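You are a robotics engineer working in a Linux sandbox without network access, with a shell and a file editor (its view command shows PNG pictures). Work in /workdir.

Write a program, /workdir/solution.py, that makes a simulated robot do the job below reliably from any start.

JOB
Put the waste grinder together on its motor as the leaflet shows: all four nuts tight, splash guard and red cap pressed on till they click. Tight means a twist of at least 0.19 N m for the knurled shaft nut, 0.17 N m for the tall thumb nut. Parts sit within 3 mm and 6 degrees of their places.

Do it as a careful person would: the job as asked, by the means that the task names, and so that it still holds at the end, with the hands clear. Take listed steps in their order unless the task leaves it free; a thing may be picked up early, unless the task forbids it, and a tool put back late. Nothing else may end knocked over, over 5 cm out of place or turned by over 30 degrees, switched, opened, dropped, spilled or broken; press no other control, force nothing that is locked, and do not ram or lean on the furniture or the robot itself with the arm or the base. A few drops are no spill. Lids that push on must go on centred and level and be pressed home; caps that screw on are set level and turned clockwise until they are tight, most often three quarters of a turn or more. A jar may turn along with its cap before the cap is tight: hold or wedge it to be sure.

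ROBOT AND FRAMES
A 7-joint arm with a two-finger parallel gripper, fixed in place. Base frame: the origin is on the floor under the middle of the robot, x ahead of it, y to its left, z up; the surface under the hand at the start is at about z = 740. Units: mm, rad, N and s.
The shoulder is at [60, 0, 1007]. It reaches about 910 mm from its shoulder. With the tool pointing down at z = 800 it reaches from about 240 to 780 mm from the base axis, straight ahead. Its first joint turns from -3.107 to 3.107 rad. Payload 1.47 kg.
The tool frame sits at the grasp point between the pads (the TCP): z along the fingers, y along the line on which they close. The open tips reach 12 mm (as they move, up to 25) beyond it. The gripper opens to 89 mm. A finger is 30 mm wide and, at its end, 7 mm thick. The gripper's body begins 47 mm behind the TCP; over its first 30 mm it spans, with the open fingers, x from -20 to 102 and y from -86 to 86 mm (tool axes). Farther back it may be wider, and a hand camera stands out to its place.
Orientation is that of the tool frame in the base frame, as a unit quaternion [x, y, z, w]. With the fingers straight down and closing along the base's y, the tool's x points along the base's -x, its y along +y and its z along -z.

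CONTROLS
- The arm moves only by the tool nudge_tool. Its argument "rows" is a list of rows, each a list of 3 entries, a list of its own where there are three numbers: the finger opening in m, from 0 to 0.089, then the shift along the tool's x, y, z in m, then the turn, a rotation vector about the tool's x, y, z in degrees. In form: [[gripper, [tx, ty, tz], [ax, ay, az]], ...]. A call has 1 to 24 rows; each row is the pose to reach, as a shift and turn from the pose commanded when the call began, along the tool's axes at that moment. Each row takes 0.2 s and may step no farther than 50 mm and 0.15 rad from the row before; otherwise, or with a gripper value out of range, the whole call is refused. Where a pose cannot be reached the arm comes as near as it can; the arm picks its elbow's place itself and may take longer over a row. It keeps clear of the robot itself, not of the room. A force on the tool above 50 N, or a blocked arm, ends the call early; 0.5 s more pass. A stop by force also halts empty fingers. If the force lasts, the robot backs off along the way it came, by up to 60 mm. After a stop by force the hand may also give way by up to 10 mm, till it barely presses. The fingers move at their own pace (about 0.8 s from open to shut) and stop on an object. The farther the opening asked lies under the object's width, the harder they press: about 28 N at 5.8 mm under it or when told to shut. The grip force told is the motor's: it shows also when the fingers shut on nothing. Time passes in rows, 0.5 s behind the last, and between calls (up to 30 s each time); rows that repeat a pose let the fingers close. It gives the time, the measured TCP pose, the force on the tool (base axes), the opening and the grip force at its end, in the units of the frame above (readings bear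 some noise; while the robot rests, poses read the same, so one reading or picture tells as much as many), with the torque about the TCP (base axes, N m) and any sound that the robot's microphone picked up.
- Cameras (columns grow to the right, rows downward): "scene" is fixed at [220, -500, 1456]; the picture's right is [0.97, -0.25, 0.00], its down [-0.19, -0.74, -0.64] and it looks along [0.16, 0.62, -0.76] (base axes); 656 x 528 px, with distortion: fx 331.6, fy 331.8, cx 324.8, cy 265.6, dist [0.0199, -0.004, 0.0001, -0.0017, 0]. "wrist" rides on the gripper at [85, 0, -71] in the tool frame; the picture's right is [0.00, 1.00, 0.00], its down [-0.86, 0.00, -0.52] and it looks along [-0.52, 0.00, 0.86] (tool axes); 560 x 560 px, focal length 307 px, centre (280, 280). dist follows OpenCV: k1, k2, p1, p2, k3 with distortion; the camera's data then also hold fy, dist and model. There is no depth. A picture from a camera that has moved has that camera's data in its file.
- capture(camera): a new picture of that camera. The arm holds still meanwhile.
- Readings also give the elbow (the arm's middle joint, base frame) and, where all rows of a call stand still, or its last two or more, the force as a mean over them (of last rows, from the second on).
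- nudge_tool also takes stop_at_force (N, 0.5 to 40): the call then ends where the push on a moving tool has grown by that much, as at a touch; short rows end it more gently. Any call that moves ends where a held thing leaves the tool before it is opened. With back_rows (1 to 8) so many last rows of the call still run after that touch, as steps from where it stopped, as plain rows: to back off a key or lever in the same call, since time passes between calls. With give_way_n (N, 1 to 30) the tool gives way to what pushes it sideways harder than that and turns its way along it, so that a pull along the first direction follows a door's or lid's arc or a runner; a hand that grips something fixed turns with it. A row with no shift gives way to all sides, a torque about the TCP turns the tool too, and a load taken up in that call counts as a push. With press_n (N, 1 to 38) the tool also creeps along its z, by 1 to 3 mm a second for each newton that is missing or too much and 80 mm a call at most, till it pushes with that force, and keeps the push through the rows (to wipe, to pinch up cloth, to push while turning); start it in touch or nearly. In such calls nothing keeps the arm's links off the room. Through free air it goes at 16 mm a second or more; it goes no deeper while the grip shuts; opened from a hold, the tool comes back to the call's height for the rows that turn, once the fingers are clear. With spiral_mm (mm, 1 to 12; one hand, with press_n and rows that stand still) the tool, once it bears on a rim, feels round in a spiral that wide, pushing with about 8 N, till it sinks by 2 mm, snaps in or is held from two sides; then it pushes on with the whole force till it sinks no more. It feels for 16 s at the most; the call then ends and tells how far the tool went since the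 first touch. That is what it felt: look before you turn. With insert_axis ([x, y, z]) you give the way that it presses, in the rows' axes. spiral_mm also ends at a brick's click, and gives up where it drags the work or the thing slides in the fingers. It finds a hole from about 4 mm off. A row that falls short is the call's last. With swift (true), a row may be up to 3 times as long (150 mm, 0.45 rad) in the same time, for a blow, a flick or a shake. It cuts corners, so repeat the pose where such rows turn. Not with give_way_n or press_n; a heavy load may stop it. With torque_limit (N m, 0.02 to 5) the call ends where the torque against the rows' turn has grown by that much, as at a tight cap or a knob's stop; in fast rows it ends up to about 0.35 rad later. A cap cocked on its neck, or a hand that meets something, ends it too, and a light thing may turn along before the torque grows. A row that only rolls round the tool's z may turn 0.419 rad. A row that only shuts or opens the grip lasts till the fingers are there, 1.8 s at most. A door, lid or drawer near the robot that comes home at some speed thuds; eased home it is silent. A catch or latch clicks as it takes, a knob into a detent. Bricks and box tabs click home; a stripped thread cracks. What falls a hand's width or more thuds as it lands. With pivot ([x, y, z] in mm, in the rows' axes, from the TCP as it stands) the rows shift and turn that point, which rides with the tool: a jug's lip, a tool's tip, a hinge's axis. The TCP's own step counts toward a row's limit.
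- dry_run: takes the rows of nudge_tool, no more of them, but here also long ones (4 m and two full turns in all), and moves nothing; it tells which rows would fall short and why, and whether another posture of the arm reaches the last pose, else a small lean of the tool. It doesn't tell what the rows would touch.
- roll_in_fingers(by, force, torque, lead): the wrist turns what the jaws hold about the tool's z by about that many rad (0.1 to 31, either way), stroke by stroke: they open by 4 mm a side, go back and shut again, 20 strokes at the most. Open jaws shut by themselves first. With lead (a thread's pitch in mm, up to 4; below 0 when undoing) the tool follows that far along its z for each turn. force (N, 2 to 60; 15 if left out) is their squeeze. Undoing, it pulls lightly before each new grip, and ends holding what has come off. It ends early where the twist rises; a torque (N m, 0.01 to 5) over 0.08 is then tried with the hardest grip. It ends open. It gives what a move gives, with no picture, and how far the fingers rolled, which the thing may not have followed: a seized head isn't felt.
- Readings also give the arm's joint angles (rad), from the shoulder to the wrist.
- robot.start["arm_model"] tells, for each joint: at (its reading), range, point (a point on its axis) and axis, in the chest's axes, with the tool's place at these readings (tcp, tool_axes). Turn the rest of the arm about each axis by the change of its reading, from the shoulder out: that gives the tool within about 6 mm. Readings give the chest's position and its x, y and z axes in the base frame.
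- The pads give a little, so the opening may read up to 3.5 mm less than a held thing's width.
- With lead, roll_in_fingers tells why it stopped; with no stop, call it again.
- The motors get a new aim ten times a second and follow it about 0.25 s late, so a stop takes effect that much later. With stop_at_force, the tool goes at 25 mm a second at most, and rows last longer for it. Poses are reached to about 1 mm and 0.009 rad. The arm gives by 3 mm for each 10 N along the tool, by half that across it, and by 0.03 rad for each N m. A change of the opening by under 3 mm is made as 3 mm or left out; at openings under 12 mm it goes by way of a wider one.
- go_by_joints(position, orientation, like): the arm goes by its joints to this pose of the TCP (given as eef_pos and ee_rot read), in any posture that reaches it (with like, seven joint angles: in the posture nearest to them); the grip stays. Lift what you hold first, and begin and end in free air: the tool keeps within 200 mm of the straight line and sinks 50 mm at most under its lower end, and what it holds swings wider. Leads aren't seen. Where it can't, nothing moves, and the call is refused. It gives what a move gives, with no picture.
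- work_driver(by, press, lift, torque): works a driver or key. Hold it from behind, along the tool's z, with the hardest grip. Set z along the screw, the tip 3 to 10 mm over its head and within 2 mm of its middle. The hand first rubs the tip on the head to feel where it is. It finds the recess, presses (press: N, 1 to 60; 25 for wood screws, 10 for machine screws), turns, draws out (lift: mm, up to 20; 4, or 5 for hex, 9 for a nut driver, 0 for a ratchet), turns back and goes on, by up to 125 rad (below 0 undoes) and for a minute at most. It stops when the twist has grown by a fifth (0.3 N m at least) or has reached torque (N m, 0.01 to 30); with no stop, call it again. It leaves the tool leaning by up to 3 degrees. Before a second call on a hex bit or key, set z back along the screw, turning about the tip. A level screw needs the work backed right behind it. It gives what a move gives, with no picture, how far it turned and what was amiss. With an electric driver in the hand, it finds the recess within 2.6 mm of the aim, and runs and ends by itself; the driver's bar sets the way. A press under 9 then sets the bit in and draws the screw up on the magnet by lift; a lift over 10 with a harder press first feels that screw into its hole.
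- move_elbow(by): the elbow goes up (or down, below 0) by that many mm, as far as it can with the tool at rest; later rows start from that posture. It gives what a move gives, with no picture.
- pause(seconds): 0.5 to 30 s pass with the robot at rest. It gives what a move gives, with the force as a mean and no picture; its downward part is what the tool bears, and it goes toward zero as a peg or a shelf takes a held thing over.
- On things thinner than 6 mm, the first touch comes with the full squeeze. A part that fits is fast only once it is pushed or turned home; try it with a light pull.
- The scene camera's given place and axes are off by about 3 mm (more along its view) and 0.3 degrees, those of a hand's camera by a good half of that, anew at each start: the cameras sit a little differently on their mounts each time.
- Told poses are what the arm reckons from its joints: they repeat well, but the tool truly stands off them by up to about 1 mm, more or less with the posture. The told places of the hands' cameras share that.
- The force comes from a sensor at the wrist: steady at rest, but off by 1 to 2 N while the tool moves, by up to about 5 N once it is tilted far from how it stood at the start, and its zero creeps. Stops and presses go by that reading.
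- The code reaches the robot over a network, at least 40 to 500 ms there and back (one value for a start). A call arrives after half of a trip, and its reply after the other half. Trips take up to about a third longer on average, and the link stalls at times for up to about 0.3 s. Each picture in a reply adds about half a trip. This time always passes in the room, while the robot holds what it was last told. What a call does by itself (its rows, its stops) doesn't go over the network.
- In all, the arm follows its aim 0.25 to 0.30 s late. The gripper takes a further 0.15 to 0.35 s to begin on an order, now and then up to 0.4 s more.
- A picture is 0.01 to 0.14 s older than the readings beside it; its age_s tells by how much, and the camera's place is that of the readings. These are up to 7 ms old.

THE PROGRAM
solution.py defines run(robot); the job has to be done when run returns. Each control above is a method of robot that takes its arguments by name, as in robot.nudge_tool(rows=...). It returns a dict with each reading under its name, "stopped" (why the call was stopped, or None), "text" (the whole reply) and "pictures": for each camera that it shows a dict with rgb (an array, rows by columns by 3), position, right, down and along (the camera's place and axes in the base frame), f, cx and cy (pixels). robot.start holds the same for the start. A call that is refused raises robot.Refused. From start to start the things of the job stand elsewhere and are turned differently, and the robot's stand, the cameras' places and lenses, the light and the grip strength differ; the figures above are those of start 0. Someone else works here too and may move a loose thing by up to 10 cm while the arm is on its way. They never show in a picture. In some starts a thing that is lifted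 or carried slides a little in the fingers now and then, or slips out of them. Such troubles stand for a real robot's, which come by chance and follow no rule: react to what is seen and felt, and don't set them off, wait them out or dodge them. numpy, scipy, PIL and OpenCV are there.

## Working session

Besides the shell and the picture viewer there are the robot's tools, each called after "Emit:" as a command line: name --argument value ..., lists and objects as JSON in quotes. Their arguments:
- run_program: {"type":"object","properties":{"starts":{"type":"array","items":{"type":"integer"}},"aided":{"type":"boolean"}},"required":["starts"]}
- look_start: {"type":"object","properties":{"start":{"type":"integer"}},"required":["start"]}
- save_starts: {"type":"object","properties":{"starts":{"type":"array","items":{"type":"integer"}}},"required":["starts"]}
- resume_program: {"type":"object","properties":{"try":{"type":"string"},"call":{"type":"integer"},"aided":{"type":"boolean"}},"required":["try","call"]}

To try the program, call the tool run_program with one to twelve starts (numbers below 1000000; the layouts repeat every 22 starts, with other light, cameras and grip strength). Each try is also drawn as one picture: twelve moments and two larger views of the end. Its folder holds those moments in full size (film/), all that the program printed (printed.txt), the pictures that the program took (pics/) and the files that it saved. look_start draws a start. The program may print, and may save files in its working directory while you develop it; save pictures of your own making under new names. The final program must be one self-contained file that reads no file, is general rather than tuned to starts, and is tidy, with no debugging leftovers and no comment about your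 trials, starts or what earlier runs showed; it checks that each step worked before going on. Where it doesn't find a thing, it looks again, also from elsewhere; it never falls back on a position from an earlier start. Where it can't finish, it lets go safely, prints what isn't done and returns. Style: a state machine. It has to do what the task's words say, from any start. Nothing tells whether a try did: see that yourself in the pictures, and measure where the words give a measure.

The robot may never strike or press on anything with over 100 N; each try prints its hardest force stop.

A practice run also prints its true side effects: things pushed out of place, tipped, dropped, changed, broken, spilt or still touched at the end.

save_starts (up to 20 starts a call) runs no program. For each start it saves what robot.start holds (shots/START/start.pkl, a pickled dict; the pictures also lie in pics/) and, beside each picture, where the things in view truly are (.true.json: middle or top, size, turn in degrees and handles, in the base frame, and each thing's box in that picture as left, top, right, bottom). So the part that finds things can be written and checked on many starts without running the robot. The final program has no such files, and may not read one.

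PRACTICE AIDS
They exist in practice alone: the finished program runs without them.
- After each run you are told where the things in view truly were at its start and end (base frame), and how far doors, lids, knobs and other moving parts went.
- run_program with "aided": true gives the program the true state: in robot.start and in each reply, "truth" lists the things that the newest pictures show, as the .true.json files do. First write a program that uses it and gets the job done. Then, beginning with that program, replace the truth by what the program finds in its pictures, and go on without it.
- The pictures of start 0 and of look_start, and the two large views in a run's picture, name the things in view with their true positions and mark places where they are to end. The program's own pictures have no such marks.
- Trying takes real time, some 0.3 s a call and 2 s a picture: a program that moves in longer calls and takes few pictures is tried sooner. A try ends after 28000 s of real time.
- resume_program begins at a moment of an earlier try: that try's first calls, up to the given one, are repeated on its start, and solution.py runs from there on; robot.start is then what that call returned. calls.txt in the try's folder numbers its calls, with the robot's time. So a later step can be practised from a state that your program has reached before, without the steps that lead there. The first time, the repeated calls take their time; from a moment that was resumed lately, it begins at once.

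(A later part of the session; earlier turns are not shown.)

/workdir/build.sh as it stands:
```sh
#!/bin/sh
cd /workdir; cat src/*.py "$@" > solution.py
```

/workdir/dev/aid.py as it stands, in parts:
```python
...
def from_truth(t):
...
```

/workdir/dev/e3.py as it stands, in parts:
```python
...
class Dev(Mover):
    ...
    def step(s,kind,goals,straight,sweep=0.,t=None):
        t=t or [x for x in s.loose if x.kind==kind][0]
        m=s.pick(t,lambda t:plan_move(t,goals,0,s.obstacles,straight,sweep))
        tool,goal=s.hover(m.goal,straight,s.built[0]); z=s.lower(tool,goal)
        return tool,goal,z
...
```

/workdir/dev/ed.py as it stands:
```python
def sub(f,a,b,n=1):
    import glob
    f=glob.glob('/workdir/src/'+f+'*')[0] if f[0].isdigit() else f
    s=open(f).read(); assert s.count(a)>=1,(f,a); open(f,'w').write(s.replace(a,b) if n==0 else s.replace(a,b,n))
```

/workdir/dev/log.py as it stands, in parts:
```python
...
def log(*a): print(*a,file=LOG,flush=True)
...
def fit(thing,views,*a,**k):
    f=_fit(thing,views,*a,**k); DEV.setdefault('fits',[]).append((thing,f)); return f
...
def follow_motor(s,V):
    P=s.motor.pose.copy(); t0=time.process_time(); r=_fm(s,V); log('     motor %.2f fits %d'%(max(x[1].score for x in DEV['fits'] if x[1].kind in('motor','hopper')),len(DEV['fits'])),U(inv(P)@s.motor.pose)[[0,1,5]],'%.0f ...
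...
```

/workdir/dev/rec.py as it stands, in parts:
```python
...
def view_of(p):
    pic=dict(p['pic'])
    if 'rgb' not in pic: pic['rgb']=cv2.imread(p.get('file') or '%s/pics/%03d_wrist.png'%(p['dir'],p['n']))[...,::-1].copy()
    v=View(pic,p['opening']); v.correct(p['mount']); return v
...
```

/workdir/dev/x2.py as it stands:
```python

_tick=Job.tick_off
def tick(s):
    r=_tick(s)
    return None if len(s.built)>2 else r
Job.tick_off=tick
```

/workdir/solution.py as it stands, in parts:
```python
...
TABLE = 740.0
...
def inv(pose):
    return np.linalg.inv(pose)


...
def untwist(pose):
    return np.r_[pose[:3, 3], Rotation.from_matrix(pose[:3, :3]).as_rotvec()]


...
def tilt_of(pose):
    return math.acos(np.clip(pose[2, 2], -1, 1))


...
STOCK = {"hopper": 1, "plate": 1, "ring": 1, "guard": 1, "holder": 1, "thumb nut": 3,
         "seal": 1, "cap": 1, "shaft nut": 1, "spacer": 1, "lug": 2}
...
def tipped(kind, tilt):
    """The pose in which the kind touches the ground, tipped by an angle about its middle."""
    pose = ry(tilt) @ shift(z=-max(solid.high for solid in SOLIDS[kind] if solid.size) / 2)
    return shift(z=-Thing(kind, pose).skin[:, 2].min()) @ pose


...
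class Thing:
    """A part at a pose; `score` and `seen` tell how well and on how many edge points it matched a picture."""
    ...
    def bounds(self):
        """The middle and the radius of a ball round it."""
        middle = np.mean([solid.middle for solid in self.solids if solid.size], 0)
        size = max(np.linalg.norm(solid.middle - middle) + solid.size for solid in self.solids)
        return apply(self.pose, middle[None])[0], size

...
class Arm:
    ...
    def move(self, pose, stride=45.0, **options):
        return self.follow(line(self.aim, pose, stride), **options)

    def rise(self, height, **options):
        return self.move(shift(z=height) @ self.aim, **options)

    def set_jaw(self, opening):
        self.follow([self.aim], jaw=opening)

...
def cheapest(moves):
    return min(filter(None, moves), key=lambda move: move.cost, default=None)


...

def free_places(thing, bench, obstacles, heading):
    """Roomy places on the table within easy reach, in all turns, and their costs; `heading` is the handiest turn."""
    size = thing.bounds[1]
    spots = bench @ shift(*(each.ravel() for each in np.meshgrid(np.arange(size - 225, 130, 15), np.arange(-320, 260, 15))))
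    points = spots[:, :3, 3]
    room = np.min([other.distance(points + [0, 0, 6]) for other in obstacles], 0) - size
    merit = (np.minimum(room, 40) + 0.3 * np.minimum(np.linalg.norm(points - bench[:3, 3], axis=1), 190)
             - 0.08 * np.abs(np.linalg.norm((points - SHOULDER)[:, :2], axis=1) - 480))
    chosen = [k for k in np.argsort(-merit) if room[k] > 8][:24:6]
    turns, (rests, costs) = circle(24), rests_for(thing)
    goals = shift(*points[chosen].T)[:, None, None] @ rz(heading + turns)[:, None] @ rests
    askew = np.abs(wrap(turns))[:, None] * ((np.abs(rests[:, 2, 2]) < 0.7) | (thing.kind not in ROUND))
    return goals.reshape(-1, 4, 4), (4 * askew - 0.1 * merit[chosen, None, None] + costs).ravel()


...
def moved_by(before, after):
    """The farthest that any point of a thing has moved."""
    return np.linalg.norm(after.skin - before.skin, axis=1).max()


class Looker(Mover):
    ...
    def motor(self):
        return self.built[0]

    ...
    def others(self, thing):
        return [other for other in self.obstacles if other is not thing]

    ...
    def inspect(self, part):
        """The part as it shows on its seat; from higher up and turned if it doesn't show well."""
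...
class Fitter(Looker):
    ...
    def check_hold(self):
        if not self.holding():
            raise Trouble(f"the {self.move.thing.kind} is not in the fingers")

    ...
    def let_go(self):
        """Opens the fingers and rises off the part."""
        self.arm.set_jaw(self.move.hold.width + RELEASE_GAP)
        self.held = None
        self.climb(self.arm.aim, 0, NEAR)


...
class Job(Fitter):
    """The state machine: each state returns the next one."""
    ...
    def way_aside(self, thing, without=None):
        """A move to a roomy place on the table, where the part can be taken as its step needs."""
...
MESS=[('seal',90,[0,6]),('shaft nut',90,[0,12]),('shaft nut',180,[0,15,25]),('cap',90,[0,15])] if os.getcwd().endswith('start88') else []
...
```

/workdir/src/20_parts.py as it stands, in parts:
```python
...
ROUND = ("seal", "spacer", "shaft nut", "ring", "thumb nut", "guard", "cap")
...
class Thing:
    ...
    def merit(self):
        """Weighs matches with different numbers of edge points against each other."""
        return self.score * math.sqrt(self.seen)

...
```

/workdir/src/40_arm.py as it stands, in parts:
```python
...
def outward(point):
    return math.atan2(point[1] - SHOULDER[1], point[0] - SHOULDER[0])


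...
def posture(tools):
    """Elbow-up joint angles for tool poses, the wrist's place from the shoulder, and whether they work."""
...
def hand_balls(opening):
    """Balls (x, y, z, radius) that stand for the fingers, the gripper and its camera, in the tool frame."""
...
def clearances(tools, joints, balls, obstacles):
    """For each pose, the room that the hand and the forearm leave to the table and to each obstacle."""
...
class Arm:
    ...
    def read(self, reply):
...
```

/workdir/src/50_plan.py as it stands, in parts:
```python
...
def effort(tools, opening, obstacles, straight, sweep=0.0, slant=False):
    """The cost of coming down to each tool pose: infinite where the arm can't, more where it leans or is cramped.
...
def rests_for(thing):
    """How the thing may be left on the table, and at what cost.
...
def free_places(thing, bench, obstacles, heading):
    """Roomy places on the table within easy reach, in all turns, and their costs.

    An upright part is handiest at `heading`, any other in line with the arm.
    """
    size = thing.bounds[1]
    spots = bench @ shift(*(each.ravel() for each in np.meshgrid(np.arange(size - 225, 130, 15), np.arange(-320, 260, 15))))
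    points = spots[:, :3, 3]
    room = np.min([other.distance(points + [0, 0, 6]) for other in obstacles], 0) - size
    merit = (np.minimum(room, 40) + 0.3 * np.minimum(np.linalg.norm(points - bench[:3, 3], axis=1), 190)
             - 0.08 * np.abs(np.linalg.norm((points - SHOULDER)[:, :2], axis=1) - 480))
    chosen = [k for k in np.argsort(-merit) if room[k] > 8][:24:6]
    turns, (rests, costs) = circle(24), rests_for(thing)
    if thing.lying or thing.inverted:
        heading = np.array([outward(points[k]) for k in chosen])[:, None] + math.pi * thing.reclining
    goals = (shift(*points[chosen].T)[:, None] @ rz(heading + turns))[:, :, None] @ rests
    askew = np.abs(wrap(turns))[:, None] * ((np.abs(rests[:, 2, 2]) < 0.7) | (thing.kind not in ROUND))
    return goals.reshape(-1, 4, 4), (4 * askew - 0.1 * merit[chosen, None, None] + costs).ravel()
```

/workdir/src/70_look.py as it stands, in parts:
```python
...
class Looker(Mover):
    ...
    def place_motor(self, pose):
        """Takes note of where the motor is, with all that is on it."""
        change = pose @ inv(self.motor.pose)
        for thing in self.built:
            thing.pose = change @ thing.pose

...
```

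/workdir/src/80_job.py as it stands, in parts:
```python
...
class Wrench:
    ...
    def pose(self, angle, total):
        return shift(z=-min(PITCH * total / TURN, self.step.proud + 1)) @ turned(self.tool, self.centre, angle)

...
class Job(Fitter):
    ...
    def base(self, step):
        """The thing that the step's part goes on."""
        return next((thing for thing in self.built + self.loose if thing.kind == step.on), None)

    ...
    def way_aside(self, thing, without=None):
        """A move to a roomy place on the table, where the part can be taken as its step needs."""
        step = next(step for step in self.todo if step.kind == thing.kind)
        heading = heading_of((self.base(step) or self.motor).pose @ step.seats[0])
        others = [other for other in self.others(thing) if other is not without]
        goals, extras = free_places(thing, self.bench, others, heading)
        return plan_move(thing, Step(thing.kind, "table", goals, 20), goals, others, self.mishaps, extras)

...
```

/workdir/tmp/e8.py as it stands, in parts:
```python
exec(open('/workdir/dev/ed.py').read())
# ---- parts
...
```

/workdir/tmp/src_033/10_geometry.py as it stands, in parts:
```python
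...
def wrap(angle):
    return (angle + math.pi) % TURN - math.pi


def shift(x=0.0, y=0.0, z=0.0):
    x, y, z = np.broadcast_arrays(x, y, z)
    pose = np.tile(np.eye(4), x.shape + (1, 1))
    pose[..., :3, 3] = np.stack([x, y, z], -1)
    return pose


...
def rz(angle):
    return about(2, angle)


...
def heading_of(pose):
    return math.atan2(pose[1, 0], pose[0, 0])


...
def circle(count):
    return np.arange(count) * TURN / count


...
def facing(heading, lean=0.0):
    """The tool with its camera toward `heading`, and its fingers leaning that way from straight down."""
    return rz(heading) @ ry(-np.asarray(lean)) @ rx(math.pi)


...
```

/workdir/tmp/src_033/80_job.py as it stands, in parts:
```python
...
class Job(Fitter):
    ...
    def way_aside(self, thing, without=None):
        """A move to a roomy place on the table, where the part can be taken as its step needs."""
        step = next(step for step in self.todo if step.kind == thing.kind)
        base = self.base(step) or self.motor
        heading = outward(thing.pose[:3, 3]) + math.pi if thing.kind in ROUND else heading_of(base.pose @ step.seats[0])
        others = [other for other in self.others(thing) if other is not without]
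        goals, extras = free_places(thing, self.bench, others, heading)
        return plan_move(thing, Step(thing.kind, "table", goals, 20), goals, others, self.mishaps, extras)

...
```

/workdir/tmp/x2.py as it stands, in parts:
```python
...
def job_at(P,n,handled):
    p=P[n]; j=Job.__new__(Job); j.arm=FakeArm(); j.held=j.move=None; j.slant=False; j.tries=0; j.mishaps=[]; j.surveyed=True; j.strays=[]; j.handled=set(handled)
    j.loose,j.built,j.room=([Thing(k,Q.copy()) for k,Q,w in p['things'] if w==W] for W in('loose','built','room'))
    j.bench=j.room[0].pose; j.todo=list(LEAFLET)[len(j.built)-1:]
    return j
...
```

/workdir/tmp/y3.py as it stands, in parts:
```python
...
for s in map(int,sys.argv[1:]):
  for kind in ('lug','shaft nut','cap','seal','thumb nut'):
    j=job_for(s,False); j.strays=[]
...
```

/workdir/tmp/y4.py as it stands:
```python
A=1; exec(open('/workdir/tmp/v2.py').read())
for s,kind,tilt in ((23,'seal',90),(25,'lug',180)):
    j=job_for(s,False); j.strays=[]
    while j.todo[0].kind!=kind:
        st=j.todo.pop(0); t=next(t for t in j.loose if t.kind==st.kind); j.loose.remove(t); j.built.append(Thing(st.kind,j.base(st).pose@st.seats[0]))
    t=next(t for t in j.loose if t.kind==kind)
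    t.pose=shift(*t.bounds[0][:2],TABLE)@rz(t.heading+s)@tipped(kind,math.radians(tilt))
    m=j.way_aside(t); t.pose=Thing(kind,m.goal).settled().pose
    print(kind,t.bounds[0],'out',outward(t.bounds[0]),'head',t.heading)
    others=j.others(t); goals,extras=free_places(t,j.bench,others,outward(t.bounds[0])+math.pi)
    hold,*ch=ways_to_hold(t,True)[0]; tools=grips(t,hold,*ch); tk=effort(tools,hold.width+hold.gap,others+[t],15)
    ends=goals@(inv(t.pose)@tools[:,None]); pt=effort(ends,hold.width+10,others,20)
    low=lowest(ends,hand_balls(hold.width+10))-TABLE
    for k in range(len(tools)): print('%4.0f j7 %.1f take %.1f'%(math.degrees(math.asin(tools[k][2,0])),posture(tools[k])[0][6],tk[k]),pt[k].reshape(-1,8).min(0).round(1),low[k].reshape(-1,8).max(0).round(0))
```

```bash
cd /workdir && sed -i "s/for s,kind,tilt in .*/for s,kind,tilt in ((27,'seal',90),(28,'lug',180)):/; s/free_places(t,j.bench,others,outward(t.bounds\[0\])+math.pi)/free_places(t,j.bench,others,0)/" tmp/y4.py && cat >> tmp/y4.py <<'E'
    J,W,G=posture(tools); R=clearances(tools,J,hand_balls(hold.width+hold.gap),others)
    for k in range(len(tools)): print(G[k],J[k].round(1),'%.0f'%np.linalg.norm(W[k]),(['table','col']+[o.kind for o in others])[R[k].argmin()],R[k].min().round())
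E
python tmp/y4.py | cut -c1-75
```

```text
seal [359.81 345.82 755.  ] out 0.8565419201068789 head 0.8565419201068789
  28 j7 3.1 take inf [inf inf inf inf inf inf inf inf] [-158.  -63.  -12.  
  28 j7 -3.1 take 10.2 [inf inf inf inf inf inf inf inf] [-57.  -5.   5.  1
 -28 j7 0.0 take inf [inf inf inf inf inf inf inf inf] [-14.  -5.   5.  11.
 -28 j7 3.0 take inf [inf inf inf inf inf inf inf inf] [-158. -108.  -65.  
  36 j7 -3.1 take inf [inf inf inf inf inf inf inf inf] [-189.  -95.  -28. 
  36 j7 3.1 take inf [inf inf 0.9 inf inf inf 0.9 inf] [-39.  -4.   7.  11.
 -36 j7 0.0 take inf [inf inf inf inf inf inf inf inf] [-15.  -4.   7.  11.
 -36 j7 -0.0 take inf [inf inf inf inf inf inf inf inf] [-189. -118.  -80. 
  44 j7 -3.1 take inf [inf inf inf inf inf inf inf inf] [-217. -129.  -44. 
  44 j7 -3.1 take inf [inf inf 0.3 inf inf inf 0.3 inf] [-20.  -2.  10.  11
 -44 j7 -0.0 take inf [inf inf 0.3 inf inf inf 0.3 inf] [-14.  -2.  10.   9
 -44 j7 0.0 take inf [inf inf inf inf inf inf inf inf] [-217. -129.  -94.  
  52 j7 -3.1 take inf [inf inf inf inf inf inf inf inf] [-242. -162.  -67. 
  52 j7 -3.1 take inf [inf inf 0.3 inf inf inf 0.3 inf] [-13.  -0.  11.  11
  60 j7 -3.1 take inf [inf inf inf inf inf inf inf inf] [-262. -192. -102. 
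  60 j7 -3.1 take inf [inf 0.6 inf inf inf 0.6 inf inf] [-11.   2.   9.  11
False [ 0.9  0.5  0.   2.3 -3.1  0.2  3.1] 369 table 9.0
True [ 0.9  0.6  0.   1.7  0.   1.3 -3.1] 510 table 9.0
True [ 0.9  0.6  0.   1.7 -0.   1.3  0. ] 510 motor 4.0
False [0.8 0.1 0.  2.4 0.1 0.2 3. ] 341 table 9.0
False [ 0.9  0.3  0.   2.3 -3.1  0.1 -3.1] 370 table 9.0
True [0.9 0.7 0.  1.5 0.  1.5 3.1] 546 motor 3.0
True [ 0.9  0.7  0.   1.5 -0.   1.5  0. ] 546 motor 0.0
False [ 0.9  0.3  0.   2.3 -3.1  0.1 -0. ] 370 table 9.0
False [ 0.9  0.2  0.   2.5  3.1  0.3 -3.1] 334 table 9.0
True [ 0.9  0.9  0.   1.3  0.   1.7 -3.1] 581 motor -7.0
True [ 0.9  0.9  0.   1.3 -0.   1.7 -0. ] 581 motor -2.0
False [0.9 0.2 0.  2.5 3.1 0.3 0. ] 334 table 6.0
False [ 0.9  0.2  0.   2.6  3.1  0.6 -3.1] 302 table 9.0
True [ 0.9  1.1  0.   1.1  0.   1.9 -3.1] 614 motor -22.0
False [ 0.9  0.2  0.   2.7  3.1  0.8 -3.1] 275 table 9.0
True [ 0.9  1.3  0.   0.6  0.   2.2 -3.1] 645 motor -38.0
lug [ 518.23 -149.8   745.5 ] out -0.3159642733395019 head 2.82562838025029
  28 j7 3.1 take 10.3 [inf inf inf inf inf inf inf inf] [-47. -24.  -8.   4
  28 j7 3.0 take inf [inf inf inf inf inf inf inf inf] [-144. -105.  -77.  
 -28 j7 -0.1 take inf [inf inf inf  2. inf inf inf  2.] [-144. -115. -107. 
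 -28 j7 -0.0 take 5.2 [inf inf inf  2. inf inf inf  2.] [-4. -2. -0.  4. -1
  36 j7 3.1 take 10.9 [inf inf inf inf inf inf inf inf] [-28.  -4.   1.   4
  36 j7 3.1 take inf [inf inf inf inf inf inf inf inf] [-176. -139. -112.  
 -36 j7 0.0 take inf [inf inf inf inf inf inf inf inf] [-176. -139. -117.  
 -36 j7 -0.0 take inf [inf inf inf inf inf inf inf inf] [-4. -1.  1.  4. -0
  44 j7 3.1 take 11.5 [inf inf inf inf inf inf inf inf] [-8.  1.  4.  4. -5
  44 j7 3.1 take inf [inf inf inf inf inf inf inf inf] [-205. -171. -146.  
 -44 j7 -0.0 take inf [inf inf inf inf inf inf inf inf] [-205. -171. -146. 
 -44 j7 -0.0 take inf [inf inf inf inf inf inf inf inf] [-2.  1.  4.  2.  1
  52 j7 3.1 take inf [inf 2.1 1.6 inf inf 2.  1.6 inf] [-0.  4.  6.  4.  3.
  52 j7 3.1 take inf [inf inf inf inf inf inf inf inf] [-231. -200. -178.  
  60 j7 3.1 take inf [inf 1.5 1.1 inf inf 1.5 1.1 inf] [ 2.  6.  9.  4.  5.
  60 j7 3.1 take inf [inf inf inf inf inf inf inf inf] [-252. -226. -206.  
True [-0.3  0.7 -0.   1.6 -0.   1.3  3.1] 538 table 1.0
False [-0.2  0.6 -0.   2.2 -2.9  0.2  3. ] 399 table 1.0
False [-0.3  0.6 -0.   2.1 -3.1  0.  -0.1] 440 table 1.0
True [-0.3  0.7 -0.   1.6 -0.   1.3 -0. ] 538 table 1.0
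True [-0.3  0.9 -0.   1.4 -0.   1.6  3.1] 576 table 1.0
False [-0.3  0.4 -0.   2.2 -3.1  0.1  3.1] 400 table 1.0
False [-0.3  0.4 -0.   2.2  3.1  0.1  0. ] 400 table 1.0
True [-0.3  0.9 -0.   1.4 -0.   1.6 -0. ] 576 ring -6.0
True [-0.3  1.  -0.   1.1 -0.   1.8  3.1] 611 table 1.0
False [-0.3  0.3 -0.   2.4 -3.1  0.3  3.1] 364 table 1.0
False [-0.3  0.3 -0.   2.4 -3.1  0.3 -0. ] 364 holder -7.0
True [-0.3  1.  -0.   1.1 -0.   1.8 -0. ] 611 ring -10.0
False [-0.3  1.3 -0.   0.6 -0.   2.1  3.1] 646 table 1.0
False [-0.3  0.3 -0.   2.5 -3.1  0.5  3.1] 331 table 1.0
False [-0.3  1.5 -0.   0.4 -0.   2.3  3.1] 677 ring -6.0
False [-0.3  0.3 -0.   2.6 -3.1  0.8  3.1] 304 table 1.0
```

```bash
cd /workdir && python - <<'E'
exec(open('/workdir/dev/ed.py').read())
s=open('/workdir/src/50_plan.py').read()
a=s.index('    turns, (rests, costs) = circle(24)')
s=s[:a]+'''    turns, (rests, costs) = circle(24), rests_for(thing)
    places = shift(*points[chosen].T)[:, None] @ rz(heading + turns)
    unhandy = 4 * np.abs(wrap(turns))[:, None] * (thing.reclining or thing.kind not in ROUND)
    if thing.overturned:
        next_grips = places[:, :, None] @ shift(z=25) @ facing(circle(2), np.radians([-44, 44]))
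        awkward = np.minimum(effort(next_grips, 45, obstacles, 15).min(-1, keepdims=True), 14) - 4
        unhandy = np.where(rests[:, 2, 2] < 0.1, awkward, 0.25 * unhandy)
    goals = places[:, :, None] @ rests
    return goals.reshape(-1, 4, 4), (unhandy + costs - 0.1 * merit[chosen, None, None]).ravel()
'''
s=s.replace('''    """Roomy places on the table within easy reach, in all turns, and their costs.

    An upright part is handiest at `heading`, any other in line with the arm.
    """
''','''    """Roomy places on the table within easy reach, in all turns, and their costs.

    `heading` is the handiest turn; a part that is left overturned needs room for a leaning hand instead.
    """
''')
open('/workdir/src/50_plan.py','w').write(s)
sub('80','''        heading = heading_of((self.base(step) or self.motor).pose @ step.seats[0])
''','''        base = self.base(step) or self.motor
        heading = outward(thing.pose[:3, 3]) + math.pi if thing.kind in ROUND else heading_of(base.pose @ step.seats[0])
''')
E
sed -i "s/for kind in ('lug','shaft nut','cap','seal','thumb nut')/for kind in ('lug','shaft nut','seal')/" tmp/y3.py
(python tmp/y3.py 23 25 33 37 > tmp/o1.txt 2>&1 & python tmp/y3.py 26 28 27 35 > tmp/o2.txt 2>&1; wait; cat tmp/o1.txt tmp/o2.txt | sed 's/ fing [0-9.]*//g')
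```

```text
1 lug [180>99 lean 52>-29 drop 2.5 c11.4] [90>90 lean -0>-0 drop 2.5 c21.4] [90>90 lean -0>-0 drop 2.5 c21.4] [90>90 lean -0>-0 drop 2.5 c21.4] end 90 z 0.0 32s
1 shaft nut [180>99 lean 52>-29 drop 5.7 c12.0] [90>18 lean 52>-20 drop 6.0 c3.8] end 0 z 0.0 23s
1 seal [90>90 lean -2>-2 drop 2.5 c23.7] [90>90 lean -0>-0 drop 2.5 c21.3] [90>90 lean -0>-0 drop 2.5 c21.2] [90>90 lean -0>-0 drop 2.5 c21.2] end 90 z 0.0 36s
3 lug [180>180 lean 2>2 drop 2.5 c21.9] [180>180 lean 0>0 drop 2.5 c21.3] [180>180 lean 0>0 drop 2.5 c21.3] [180>180 lean 0>0 drop 2.5 c21.3] end 180 z 0.0 30s
3 shaft nut [180>111 lean 44>-25 drop 2.0 c12.5] [90>18 lean 44>-28 drop 6.0 c4.3] end 0 z 0.0 21s
3 seal [90>42 lean 28>-20 drop 2.5 c6.9] end 0 z 0.0 10s
11 lug NONE end 180 z 0.0 0s
11 shaft nut [180>99 lean 52>-29 drop 5.8 c11.9] [90>90 lean 0>0 drop 2.5 c21.0] [90>90 lean -0>-0 drop 2.5 c21.1] [90>90 lean -0>-0 drop 2.5 c21.1] end 90 z 0.0 46s
11 seal [90>42 lean -28>20 drop 2.5 c6.6] end 0 z 0.0 12s
15 lug [180>90 lean 60>-30 drop 2.5 c11.1] [90>90 lean -0>-0 drop 2.5 c21.6] [90>90 lean -0>-0 drop 2.5 c21.7] [90>90 lean -0>-0 drop 2.5 c21.7] end 90 z 0.0 40s
15 shaft nut [180>111 lean -36>33 drop 6.7 c13.6] [90>33 lean 28>-29 drop 2.5 c4.3] end 0 z 0.0 25s
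15 seal [90>90 lean 6>6 drop 2.5 c25.4] [90>42 lean 28>-20 drop 2.5 c13.1] end 0 z 0.0 20s
4 lug [180>105 lean 36>-39 drop 2.5 c11.9] [90>18 lean 60>-12 drop 6.0 c4.4] end 0 z 0.0 21s
4 shaft nut [180>111 lean -36>33 drop 5.5 c13.1] [90>18 lean 60>-12 drop 2.5 c2.0] end 0 z 0.0 20s
4 seal [90>42 lean -28>20 drop 2.5 c4.9] end 0 z 0.0 9s
6 lug [180>99 lean 44>-37 drop 2.5 c18.1] [90>39 lean 36>-15 drop 2.5 c5.6] end 0 z 0.0 23s
6 shaft nut [180>111 lean -36>33 drop 5.4 c13.2] [90>33 lean 28>-29 drop 2.5 c5.4] end 0 z 0.0 20s
6 seal [90>90 lean -26>-26 drop 2.5 c29.7] [90>90 lean -0>-0 drop 2.5 c21.6] [90>90 lean -0>-0 drop 2.5 c21.6] [90>90 lean 0>0 drop 2.5 c21.6] end 90 z 0.0 41s
5 lug [180>105 lean 44>-31 drop 2.5 c12.7] [90>90 lean -0>-0 drop 2.5 c21.4] [90>90 lean -0>-0 drop 2.5 c21.4] [90>90 lean -0>-0 drop 2.5 c21.4] end 90 z 0.0 43s
5 shaft nut [180>99 lean 52>-29 drop 5.4 c11.7] [90>90 lean -0>-0 drop 2.5 c21.0] [90>90 lean 0>0 drop 2.5 c21.0] [90>90 lean -0>-0 drop 2.5 c21.0] end 90 z 0.0 40s
5 seal [90>90 lean -0>-0 drop 2.5 c21.6] [90>42 lean -28>20 drop 2.5 c5.6] end 0 z 0.0 21s
13 lug [180>180 lean 0>0 drop 2.5 c22.2] [180>105 lean 44>-31 drop 2.5 c18.1] [90>90 lean 0>0 drop 2.5 c21.3] [90>90 lean 0>0 drop 2.5 c21.3] end 90 z 0.0 39s
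13 shaft nut [180>111 lean 36>-33 drop 5.9 c13.3] [90>90 lean -0>-0 drop 2.5 c21.0] [90>90 lean -0>-0 drop 2.5 c21.0] [90>90 lean -0>-0 drop 2.5 c21.0] end 90 z 0.0 31s
13 seal [90>90 lean 0>0 drop 2.5 c22.2] [90>90 lean 0>0 drop 2.5 c21.8] [90>90 lean 0>0 drop 2.5 c21.7] [90>90 lean -0>-0 drop 2.5 c21.7] end 90 z 0.0 15s
```

```bash
cd /workdir && python - <<'E'
exec(open('/workdir/dev/ed.py').read())
sub('50','@ shift(z=25) @ facing(circle(2)','@ shift(z=32) @ facing(circle(2)')
E
(python tmp/y3.py 23 25 33 37 > tmp/o1.txt 2>&1 & python tmp/y3.py 26 28 27 35 > tmp/o2.txt 2>&1; wait; cat tmp/o1.txt tmp/o2.txt | sed 's/ fing [0-9.]*//g')
```

```text
1 lug [180>99 lean 60>-21 drop 2.5 c1.0] [90>39 lean -44>7 drop 2.5 c4.8] end 0 z 0.0 19s
1 shaft nut [180>99 lean 52>-29 drop 5.7 c1.6] [90>18 lean 60>-12 drop 2.5 c1.9] end 0 z 0.0 27s
1 seal [90>90 lean -2>-2 drop 2.5 c13.3] [90>42 lean -36>12 drop 2.5 c4.9] end 0 z 0.0 23s
3 lug [180>180 lean 0>0 drop 2.5 c11.8] [180>99 lean 44>-37 drop 2.5 c1.5] [90>39 lean 36>-15 drop 2.5 c5.5] end 0 z 0.0 29s
3 shaft nut [180>111 lean 44>-25 drop 2.0 c2.9] [90>18 lean 44>-28 drop 6.0 c3.0] end 0 z 0.0 22s
3 seal [90>42 lean 28>-20 drop 2.5 c6.9] end 0 z 0.0 13s
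11 lug NONE end 180 z 0.0 1s
11 shaft nut [180>111 lean 44>-25 drop 2.3 c1.7] [90>18 lean 60>-12 drop 2.5 c2.3] end 0 z 0.0 25s
11 seal [90>42 lean -28>20 drop 2.5 c6.6] end 0 z 0.0 10s
15 lug [180>90 lean 60>-30 drop 2.5 c0.9] [90>18 lean 60>-12 drop 6.0 c4.8] end 0 z 0.0 24s
15 shaft nut [180>111 lean -36>33 drop 6.7 c3.1] [90>33 lean -44>13 drop 2.5 c3.6] end 0 z 0.0 23s
15 seal [90>90 lean -0>-0 drop 2.5 c19.4] [90>21 lean 52>-17 drop 6.0 c5.1] end 0 z 0.0 21s
4 lug [180>105 lean 36>-39 drop 2.5 c1.3] [90>39 lean -44>7 drop 2.5 c4.5] end 0 z 0.0 19s
4 shaft nut [180>111 lean -36>33 drop 5.5 c2.5] [90>33 lean -44>13 drop 2.5 c3.5] end 0 z 0.0 24s
4 seal [90>42 lean -28>20 drop 2.5 c4.9] end 0 z 0.0 11s
6 lug [180>99 lean 44>-37 drop 2.5 c8.0] [90>18 lean 60>-12 drop 6.0 c4.3] end 0 z 0.0 27s
6 shaft nut [180>111 lean -36>33 drop 5.4 c2.6] [90>18 lean 60>-12 drop 2.5 c1.9] end 0 z 0.0 25s
6 seal [90>90 lean -26>-26 drop 2.5 c19.5] [90>42 lean -36>12 drop 2.5 c5.6] end 0 z 0.0 20s
5 lug [180>105 lean 44>-31 drop 2.5 c2.3] [90>39 lean -44>7 drop 2.5 c4.8] end 0 z 0.0 26s
5 shaft nut [180>99 lean 52>-29 drop 5.4 c1.2] [90>18 lean 60>-12 drop 2.5 c1.9] end 0 z 0.0 21s
5 seal [90>90 lean -0>-0 drop 2.5 c11.6] [90>21 lean 60>-9 drop 2.5 c3.7] end 0 z 0.0 25s
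13 lug [180>180 lean 0>0 drop 2.5 c11.6] [180>105 lean 52>-23 drop 2.5 c1.2] [90>39 lean 44>-7 drop 2.5 c5.1] end 0 z 0.0 29s
13 shaft nut [180>111 lean -36>33 drop 5.9 c2.7] [90>18 lean 52>-20 drop 6.0 c3.1] end 0 z 0.0 18s
13 seal [90>90 lean 2>2 drop 2.5 c12.7] [90>21 lean 60>-9 drop 2.5 c4.5] end 0 z 0.0 12s
```

```bash
cd /workdir && cat dev/x3.py | sed -n 14,50p; cat tmp/lg.sh tmp/lh.sh
```

```text
    return W
MESS=[('seal',90,[0,6]),('spacer',90,[0,10]),('shaft nut',90,[0,12]),('cap',90,[0,15]),('thumb nut',180,[0,12,20])]
import os
if int(''.join(c for c in os.getcwd().split('start')[-1] if c.isdigit()) or 0)%2: MESS.insert(4,('cap',180,[0,15,25]))
_plan=Job.plan; ST=dict(k=0,put=[],n=0)
def mess_plan(s):
    ST['n']+=1
    if ST['n']>40: return None
    while ST['k']<len(MESS):
        kind,want,short=MESS[ST['k']]; ms=[]
        for t in [t for t in s.loose if t.kind==kind]:
            o=Odd(kind,t.pose); o.want=math.radians(want); o.short=short; s.loose[s.loose.index(t)]=o
            m=s.way_aside(o); s.loose[s.loose.index(o)]=t
            if m: m.thing=t; ms.append(m)
        s.move=cheapest(ms)
        if s.move: log('MESS',kind,want,'cost %.1f tilt %.0f'%(s.move.cost,math.degrees(tilt_of(s.move.goal)))); s.tries=0; return s.approach
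        log('MESS no way',kind); ST['k']+=1
    if ST['put']:
        s.loose=[t for t in s.loose if t not in ST['put']]; ST['put']=[]; return s.survey
    log('   TRUE',{x['name']:x['tilt'] for p in DEV['pics'][-9:] for x in p['truth'] or [] if x['name'] in NAMES and x.get('tilt') and x['tilt']!=82},'SEEN',[(t.kind,round(math.degrees(tilt_of(t.pose)))) for t in s.loose if t.overturned])
    s.move=cheapest(s.way_aside(t) for t in [t for t in s.loose if t.overturned][:1])
    if s.move: m=s.move; log('RIGHT',m.thing.kind,'cost %.1f tilt %.0f'%(m.cost,math.degrees(tilt_of(m.goal))))
    return s.approach if s.move else None
Job.plan=mess_plan
_release=Job.release
def release(s):
    if ST['k']>=len(MESS): return _release(s)
    s.let_go(); kind,want,_=MESS[ST['k']]; ST['k']+=1; g=s.move.goal
    c=Thing(kind,g).bounds[0]; t=Thing(kind,shift(*c[:2],TABLE)@rz(math.atan2(g[1,2],g[0,2]))@tipped(kind,math.radians(want)))
    s.loose.append(t); ST['put'].append(t); s.move=None
    if ST['k']<len(MESS) and MESS[ST['k']][0]==kind:
        s.loose.remove(t); return s.survey
    return s.plan
Job.release=release
#!/bin/sh
# lg.sh run from to
awk -v a=$2 -v b=$3 '{ if ($1+0>0) n=$1+0; if (n>=a && n<=b) print }' runs/$1*/log.txt | grep -v 'recover\|BEGIN\|END' | sed 's/stopped in row/row/;s/ top  *$//;s/Trouble//;s/the commanded pose is now the measured one//;s/  */ /g;s/\[ /[/g;s/-0\.\([] ]\)/0\1/g;s/\([ []\)0\.\([] ]\)/\10\2/g' | cut -c1-180
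#!/bin/sh
# short log: only plans, troubles, replans, surveys and big errors
tmp/lg.sh $1 $2 $3 | grep 'plan\|TROUBLE\|REFUSED\|leant\|POSTURE\|REPLAN\|survey\|give' | sed 's/hop[0-9]* //;s/rin[0-9]* //;s/gua[0-9]* //;s/ open [0-9.]* sq.*//;s/plan == //;s/ top .* REPLAN/ REPLAN/;s/stopped in row//;s/the held thing left the tool;/slip/' | cut -c1-130
```

```bash
cd /workdir && cat > dev/x5.py <<'E'

# ---- dev: overturn parts on purpose, then right them; inject faults
import os,inspect
NO=int(os.getcwd().split('start')[-1]) if 'start' in os.getcwd() else 0
class Odd(Thing):
    overturned=True
    @property
    def inverted(s): return not s.lying
_rests=rests_for; _ways=ways_to_hold; _free=free_places
exec(inspect.getsource(free_places).replace('def free_places','def _oddfree').replace('[-44, 44]','[44, -44]'))
def free_places(t,*a): return (_oddfree if isinstance(t,Odd) else _free)(t,*a)
def rests_for(t):
    if not isinstance(t,Odd): return _rests(t)
    short=np.radians(t.short); return np.concatenate([shift(z=d+3*(t.kind=='spacer'))@[tipped(t.kind,t.want-a) for a in short] for d in (2.5,6)]),np.r_[12*short,12*short+1]
def ways_to_hold(t,th):
    W=_ways(t,th)
    if isinstance(t,Odd): return [(h,a,c,np.radians([30,-30,38,-38,46,-46,52,60])) for h,a,c,_ in W[:1]]
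    return W
LUG=[('lug',90,[0,8,15]),('lug',180,[0,20,40])]; NUT=[('shaft nut',90,[0,12,19])]; NUT2=NUT+[('shaft nut',180,[0,15,30])]
CAP=[('cap',90,[0,15,22])]; CAP2=CAP+[('cap',180,[0,15,28])]; SEAL=[('seal',90,[0,6])]; SPACER=[('spacer',90,[0,10])]
exec(open('/workdir/dev/cfg.py').read()) if 0 else None
CFG
_plan=Job.plan; ST=dict(k=0,put=[],n=0,faults=list(FAULTS))
def mess_plan(s):
    ST['n']+=1
    if QUICK and ST['n']>45: return None
    if any(t.doubtful for t in s.loose) and ST['k']<len(MESS): return s.examine
    while ST['k']<len(MESS):
        kind,want,short=MESS[ST['k']]; ms=[]; T=[t for t in s.loose if t.kind==kind]
        for t in [t for t in T if t.lying] or T:
            o=Odd(kind,t.pose); o.want=math.radians(want); o.short=short; s.loose[s.loose.index(t)]=o
            m=s.way_aside(o); s.loose[s.loose.index(o)]=t
            if m: m.thing=t; ms.append(m)
        s.move=cheapest(ms)
        if s.move: log('MESS',kind,want,'cost %.1f tilt %.0f'%(s.move.cost,math.degrees(tilt_of(s.move.goal)))); s.tries=0; return s.approach
        log('MESS no way',kind); ST['k']+=1
    if ST['put']:
        s.loose=[t for t in s.loose if t not in ST['put']]; ST['put']=[]; return s.survey
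    if not QUICK: return _plan(s)
    if any(t.doubtful for t in s.loose): return s.examine
    if not s.surveyed and any(map(s.lacking,STOCK)): return s.survey
    s.move=cheapest(s.way_aside(t) for t in [t for t in s.loose if t.overturned][:1])
    if s.move: m=s.move; log('RIGHT',m.thing.kind,'cost %.1f tilt %.0f'%(m.cost,math.degrees(tilt_of(m.goal))))
    return s.approach if s.move else None
Job.plan=mess_plan
_release=Job.release
def release(s):
    if ST['k']>=len(MESS): return _release(s)
    s.let_go(); kind,want,_=MESS[ST['k']]; ST['k']+=1; g=s.move.goal
    c=Thing(kind,g).bounds[0]; t=Thing(kind,shift(*c[:2],TABLE)@rz(math.atan2(g[1,2],g[0,2]))@tipped(kind,math.radians(want)))
    s.loose.append(t); s.move=None
    if ST['k']<len(MESS) and MESS[ST['k']][0]==kind: t.doubtful=True
    else: ST['put'].append(t)
    return s.plan
Job.release=release
def fault(s,name):
    f=(name,s.move.thing.kind)
    if f in ST['faults'] and s.move.step.twist: ST['faults'].remove(f); log('FAULT',f); return True
_screw=Job.screw; _carry=Job.carry
def screw(s):
    if fault(s,'drop'): s.arm.set_jaw(45); s.arm.rise(30); s.arm.set_jaw(0); s.check_hold()
    return _screw(s)
def carry(s):
    if fault(s,'slide'): s.arm.set_jaw(35); s.arm.rise(6 if s.held.kind=='thumb nut' else 5); s.arm.set_jaw(0)
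    return _carry(s)
Job.screw=screw; Job.carry=carry
E
sed -i '/cfg.py/d' dev/x5.py
cat > tmp/mk.sh <<'E'
#!/bin/sh
# mk.sh 'python cfg'
cd /workdir; python - "$1" <<'P'
import sys
open('tmp/x5c.py','w').write(open('dev/x5.py').read().replace('\nCFG\n','\n'+sys.argv[1]+'\n'))
P
./build.sh dev/aid.py dev/log.py tmp/x5c.py; python -c "import ast;ast.parse(open('/workdir/solution.py').read())"
E
chmod +x tmp/mk.sh; tmp/mk.sh 'QUICK=1; FAULTS=[]; MESS={22:LUG+CAP,26:NUT2+SEAL,30:LUG+CAP2,31:NUT+SPACER+CAP,34:LUG+NUT,36:CAP2+NUT2}[NO]'; mkdir -p tmp/w_start22; cd tmp/w_start22 && python -c "
import sys; sys.path.insert(0,'/workdir'); import solution; print(solution.MESS)"; cd /workdir; cat > tmp/y5.py <<'E'
# follow_motor on recorded surveys
exec(open('/workdir/tmp/x2.py').read().split("if __name__")[0])
for r in sys.argv[1:]:
    P,_=rec(r); ns=[k for k in P if P[k]['state']=='survey']; groups=[ns[i:i+9] for i in range(0,len(ns),9)]
    for g in groups[::max(1,len(groups)//4)]:
        V=[view_of(P[k]) for k in g]; 
        if not any(w=='room' for _,_,w in P[g[0]]['things']): continue
        j=job_at(P,g[0],STOCK); M=j.motor.pose.copy(); t0=time.time()
        top=next((t for t in j.built if t.kind=='hopper'),j.motor); f=fit(top,V,window=5,others=j.others(top)); d=moved_by(top,f)
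        ok=j.follow_motor(V); T=[from_truth(t) for k in g for t in P[k]['truth'] or [] if t['name']=='grinder motor'][0]
        U=lambda P:(untwist(P)*[1,1,1,57.3,57.3,57.3]).round(1)[[0,1,5]]
        print(r,g[0],len(j.built),top.kind,'%.2f d%.1f'%(f.score,d),ok,'before',U(inv(T.pose)@M),'after',U(inv(T.pose)@j.motor.pose),'%.0fs'%(time.time()-t0),flush=True)
E
python tmp/y5.py 033_start99 033_start67 033_start100 031_start87
```

```text
[('lug', 90, [0, 8, 15]), ('lug', 180, [0, 20, 40]), ('cap', 90, [0, 15, 22])]
033_start99 17 1 motor 0.67 d0.9 True before [ 1.  -0.6 -0. ] after [ 1.  -0.6 -0. ] 1s
033_start99 582 10 hopper 0.17 d2.1 True before [ 18.1  -4.4 -17.1] after [ 1.8 -0.5  0.1] 23s
033_start99 656 10 hopper 0.19 d2.1 True before [ 18.1  -4.4 -17.1] after [ 1.9 -0.4 -0.1] 22s
033_start99 828 10 hopper 0.18 d2.6 True before [ 18.1  -4.4 -17.1] after [ 1.8 -0.4 -0.1] 19s
033_start67 17 1 motor 0.67 d1.0 True before [-0.5 -0.6 -0. ] after [-0.5 -0.6 -0. ] 1s
033_start67 235 6 motor 0.68 d0.9 True before [-0.5 -0.6 -0. ] after [-0.5 -0.6 -0. ] 2s
033_start67 364 6 motor 0.68 d0.9 True before [-0.5 -0.6 -0. ] after [-0.5 -0.6 -0. ] 2s
033_start67 491 6 motor 0.67 d0.9 True before [-0.5 -0.6 -0. ] after [-0.5 -0.6 -0. ] 2s
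033_start100 17 1 motor 0.67 d1.6 True before [-0.8  0.7  0.2] after [-0.8  0.7  0.2] 1s
033_start100 491 10 hopper 0.62 d2.2 True before [-0.8  0.6  0.1] after [-0.8  0.6  0.1] 2s
033_start100 832 13 hopper 0.63 d1.8 True before [-0.   0.9 -0.9] after [-0.   0.9 -0.9] 2s
033_start100 921 13 hopper 0.65 d1.8 True before [-0.   0.9 -0.9] after [-0.   0.9 -0.9] 3s
033_start100 1025 13 hopper 0.61 d1.3 True before [-0.   0.9 -0.9] after [-0.   0.9 -0.9] 2s
031_start87 17 1 motor 0.69 d1.0 True before [0.7 0.2 0.1] after [0.7 0.2 0.1] 1s
031_start87 572 10 hopper 0.62 d0.6 True before [-0.3  0.2  0.1] after [-0.3  0.2  0.1] 2s
031_start87 787 11 hopper 0.63 d0.1 True before [0.7 0.2 0.1] after [0.7 0.2 0.1] 2s
031_start87 877 11 hopper 0.62 d0.5 True before [0.7 0.2 0.1] after [0.7 0.2 0.1] 2s
031_start87 973 11 hopper 0.65 d0.3 True before [0.7 0.2 0.1] after [0.7 0.2 0.1] 2s
```

```bash
cd /workdir && python - <<'E'
exec(open('/workdir/dev/ed.py').read())
sub('70','''        for thing in self.built:
            thing.pose = change''','''        for thing in self.built + self.strays:
            thing.pose = change''')
E
tmp/mk.sh 'QUICK=1; FAULTS=[]; MESS={22:LUG+CAP,26:NUT2+SEAL,30:LUG+CAP2,31:NUT+SPACER+CAP,34:LUG+NUT,36:CAP2+NUT2}[NO]'
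```

```text
(no output)
```

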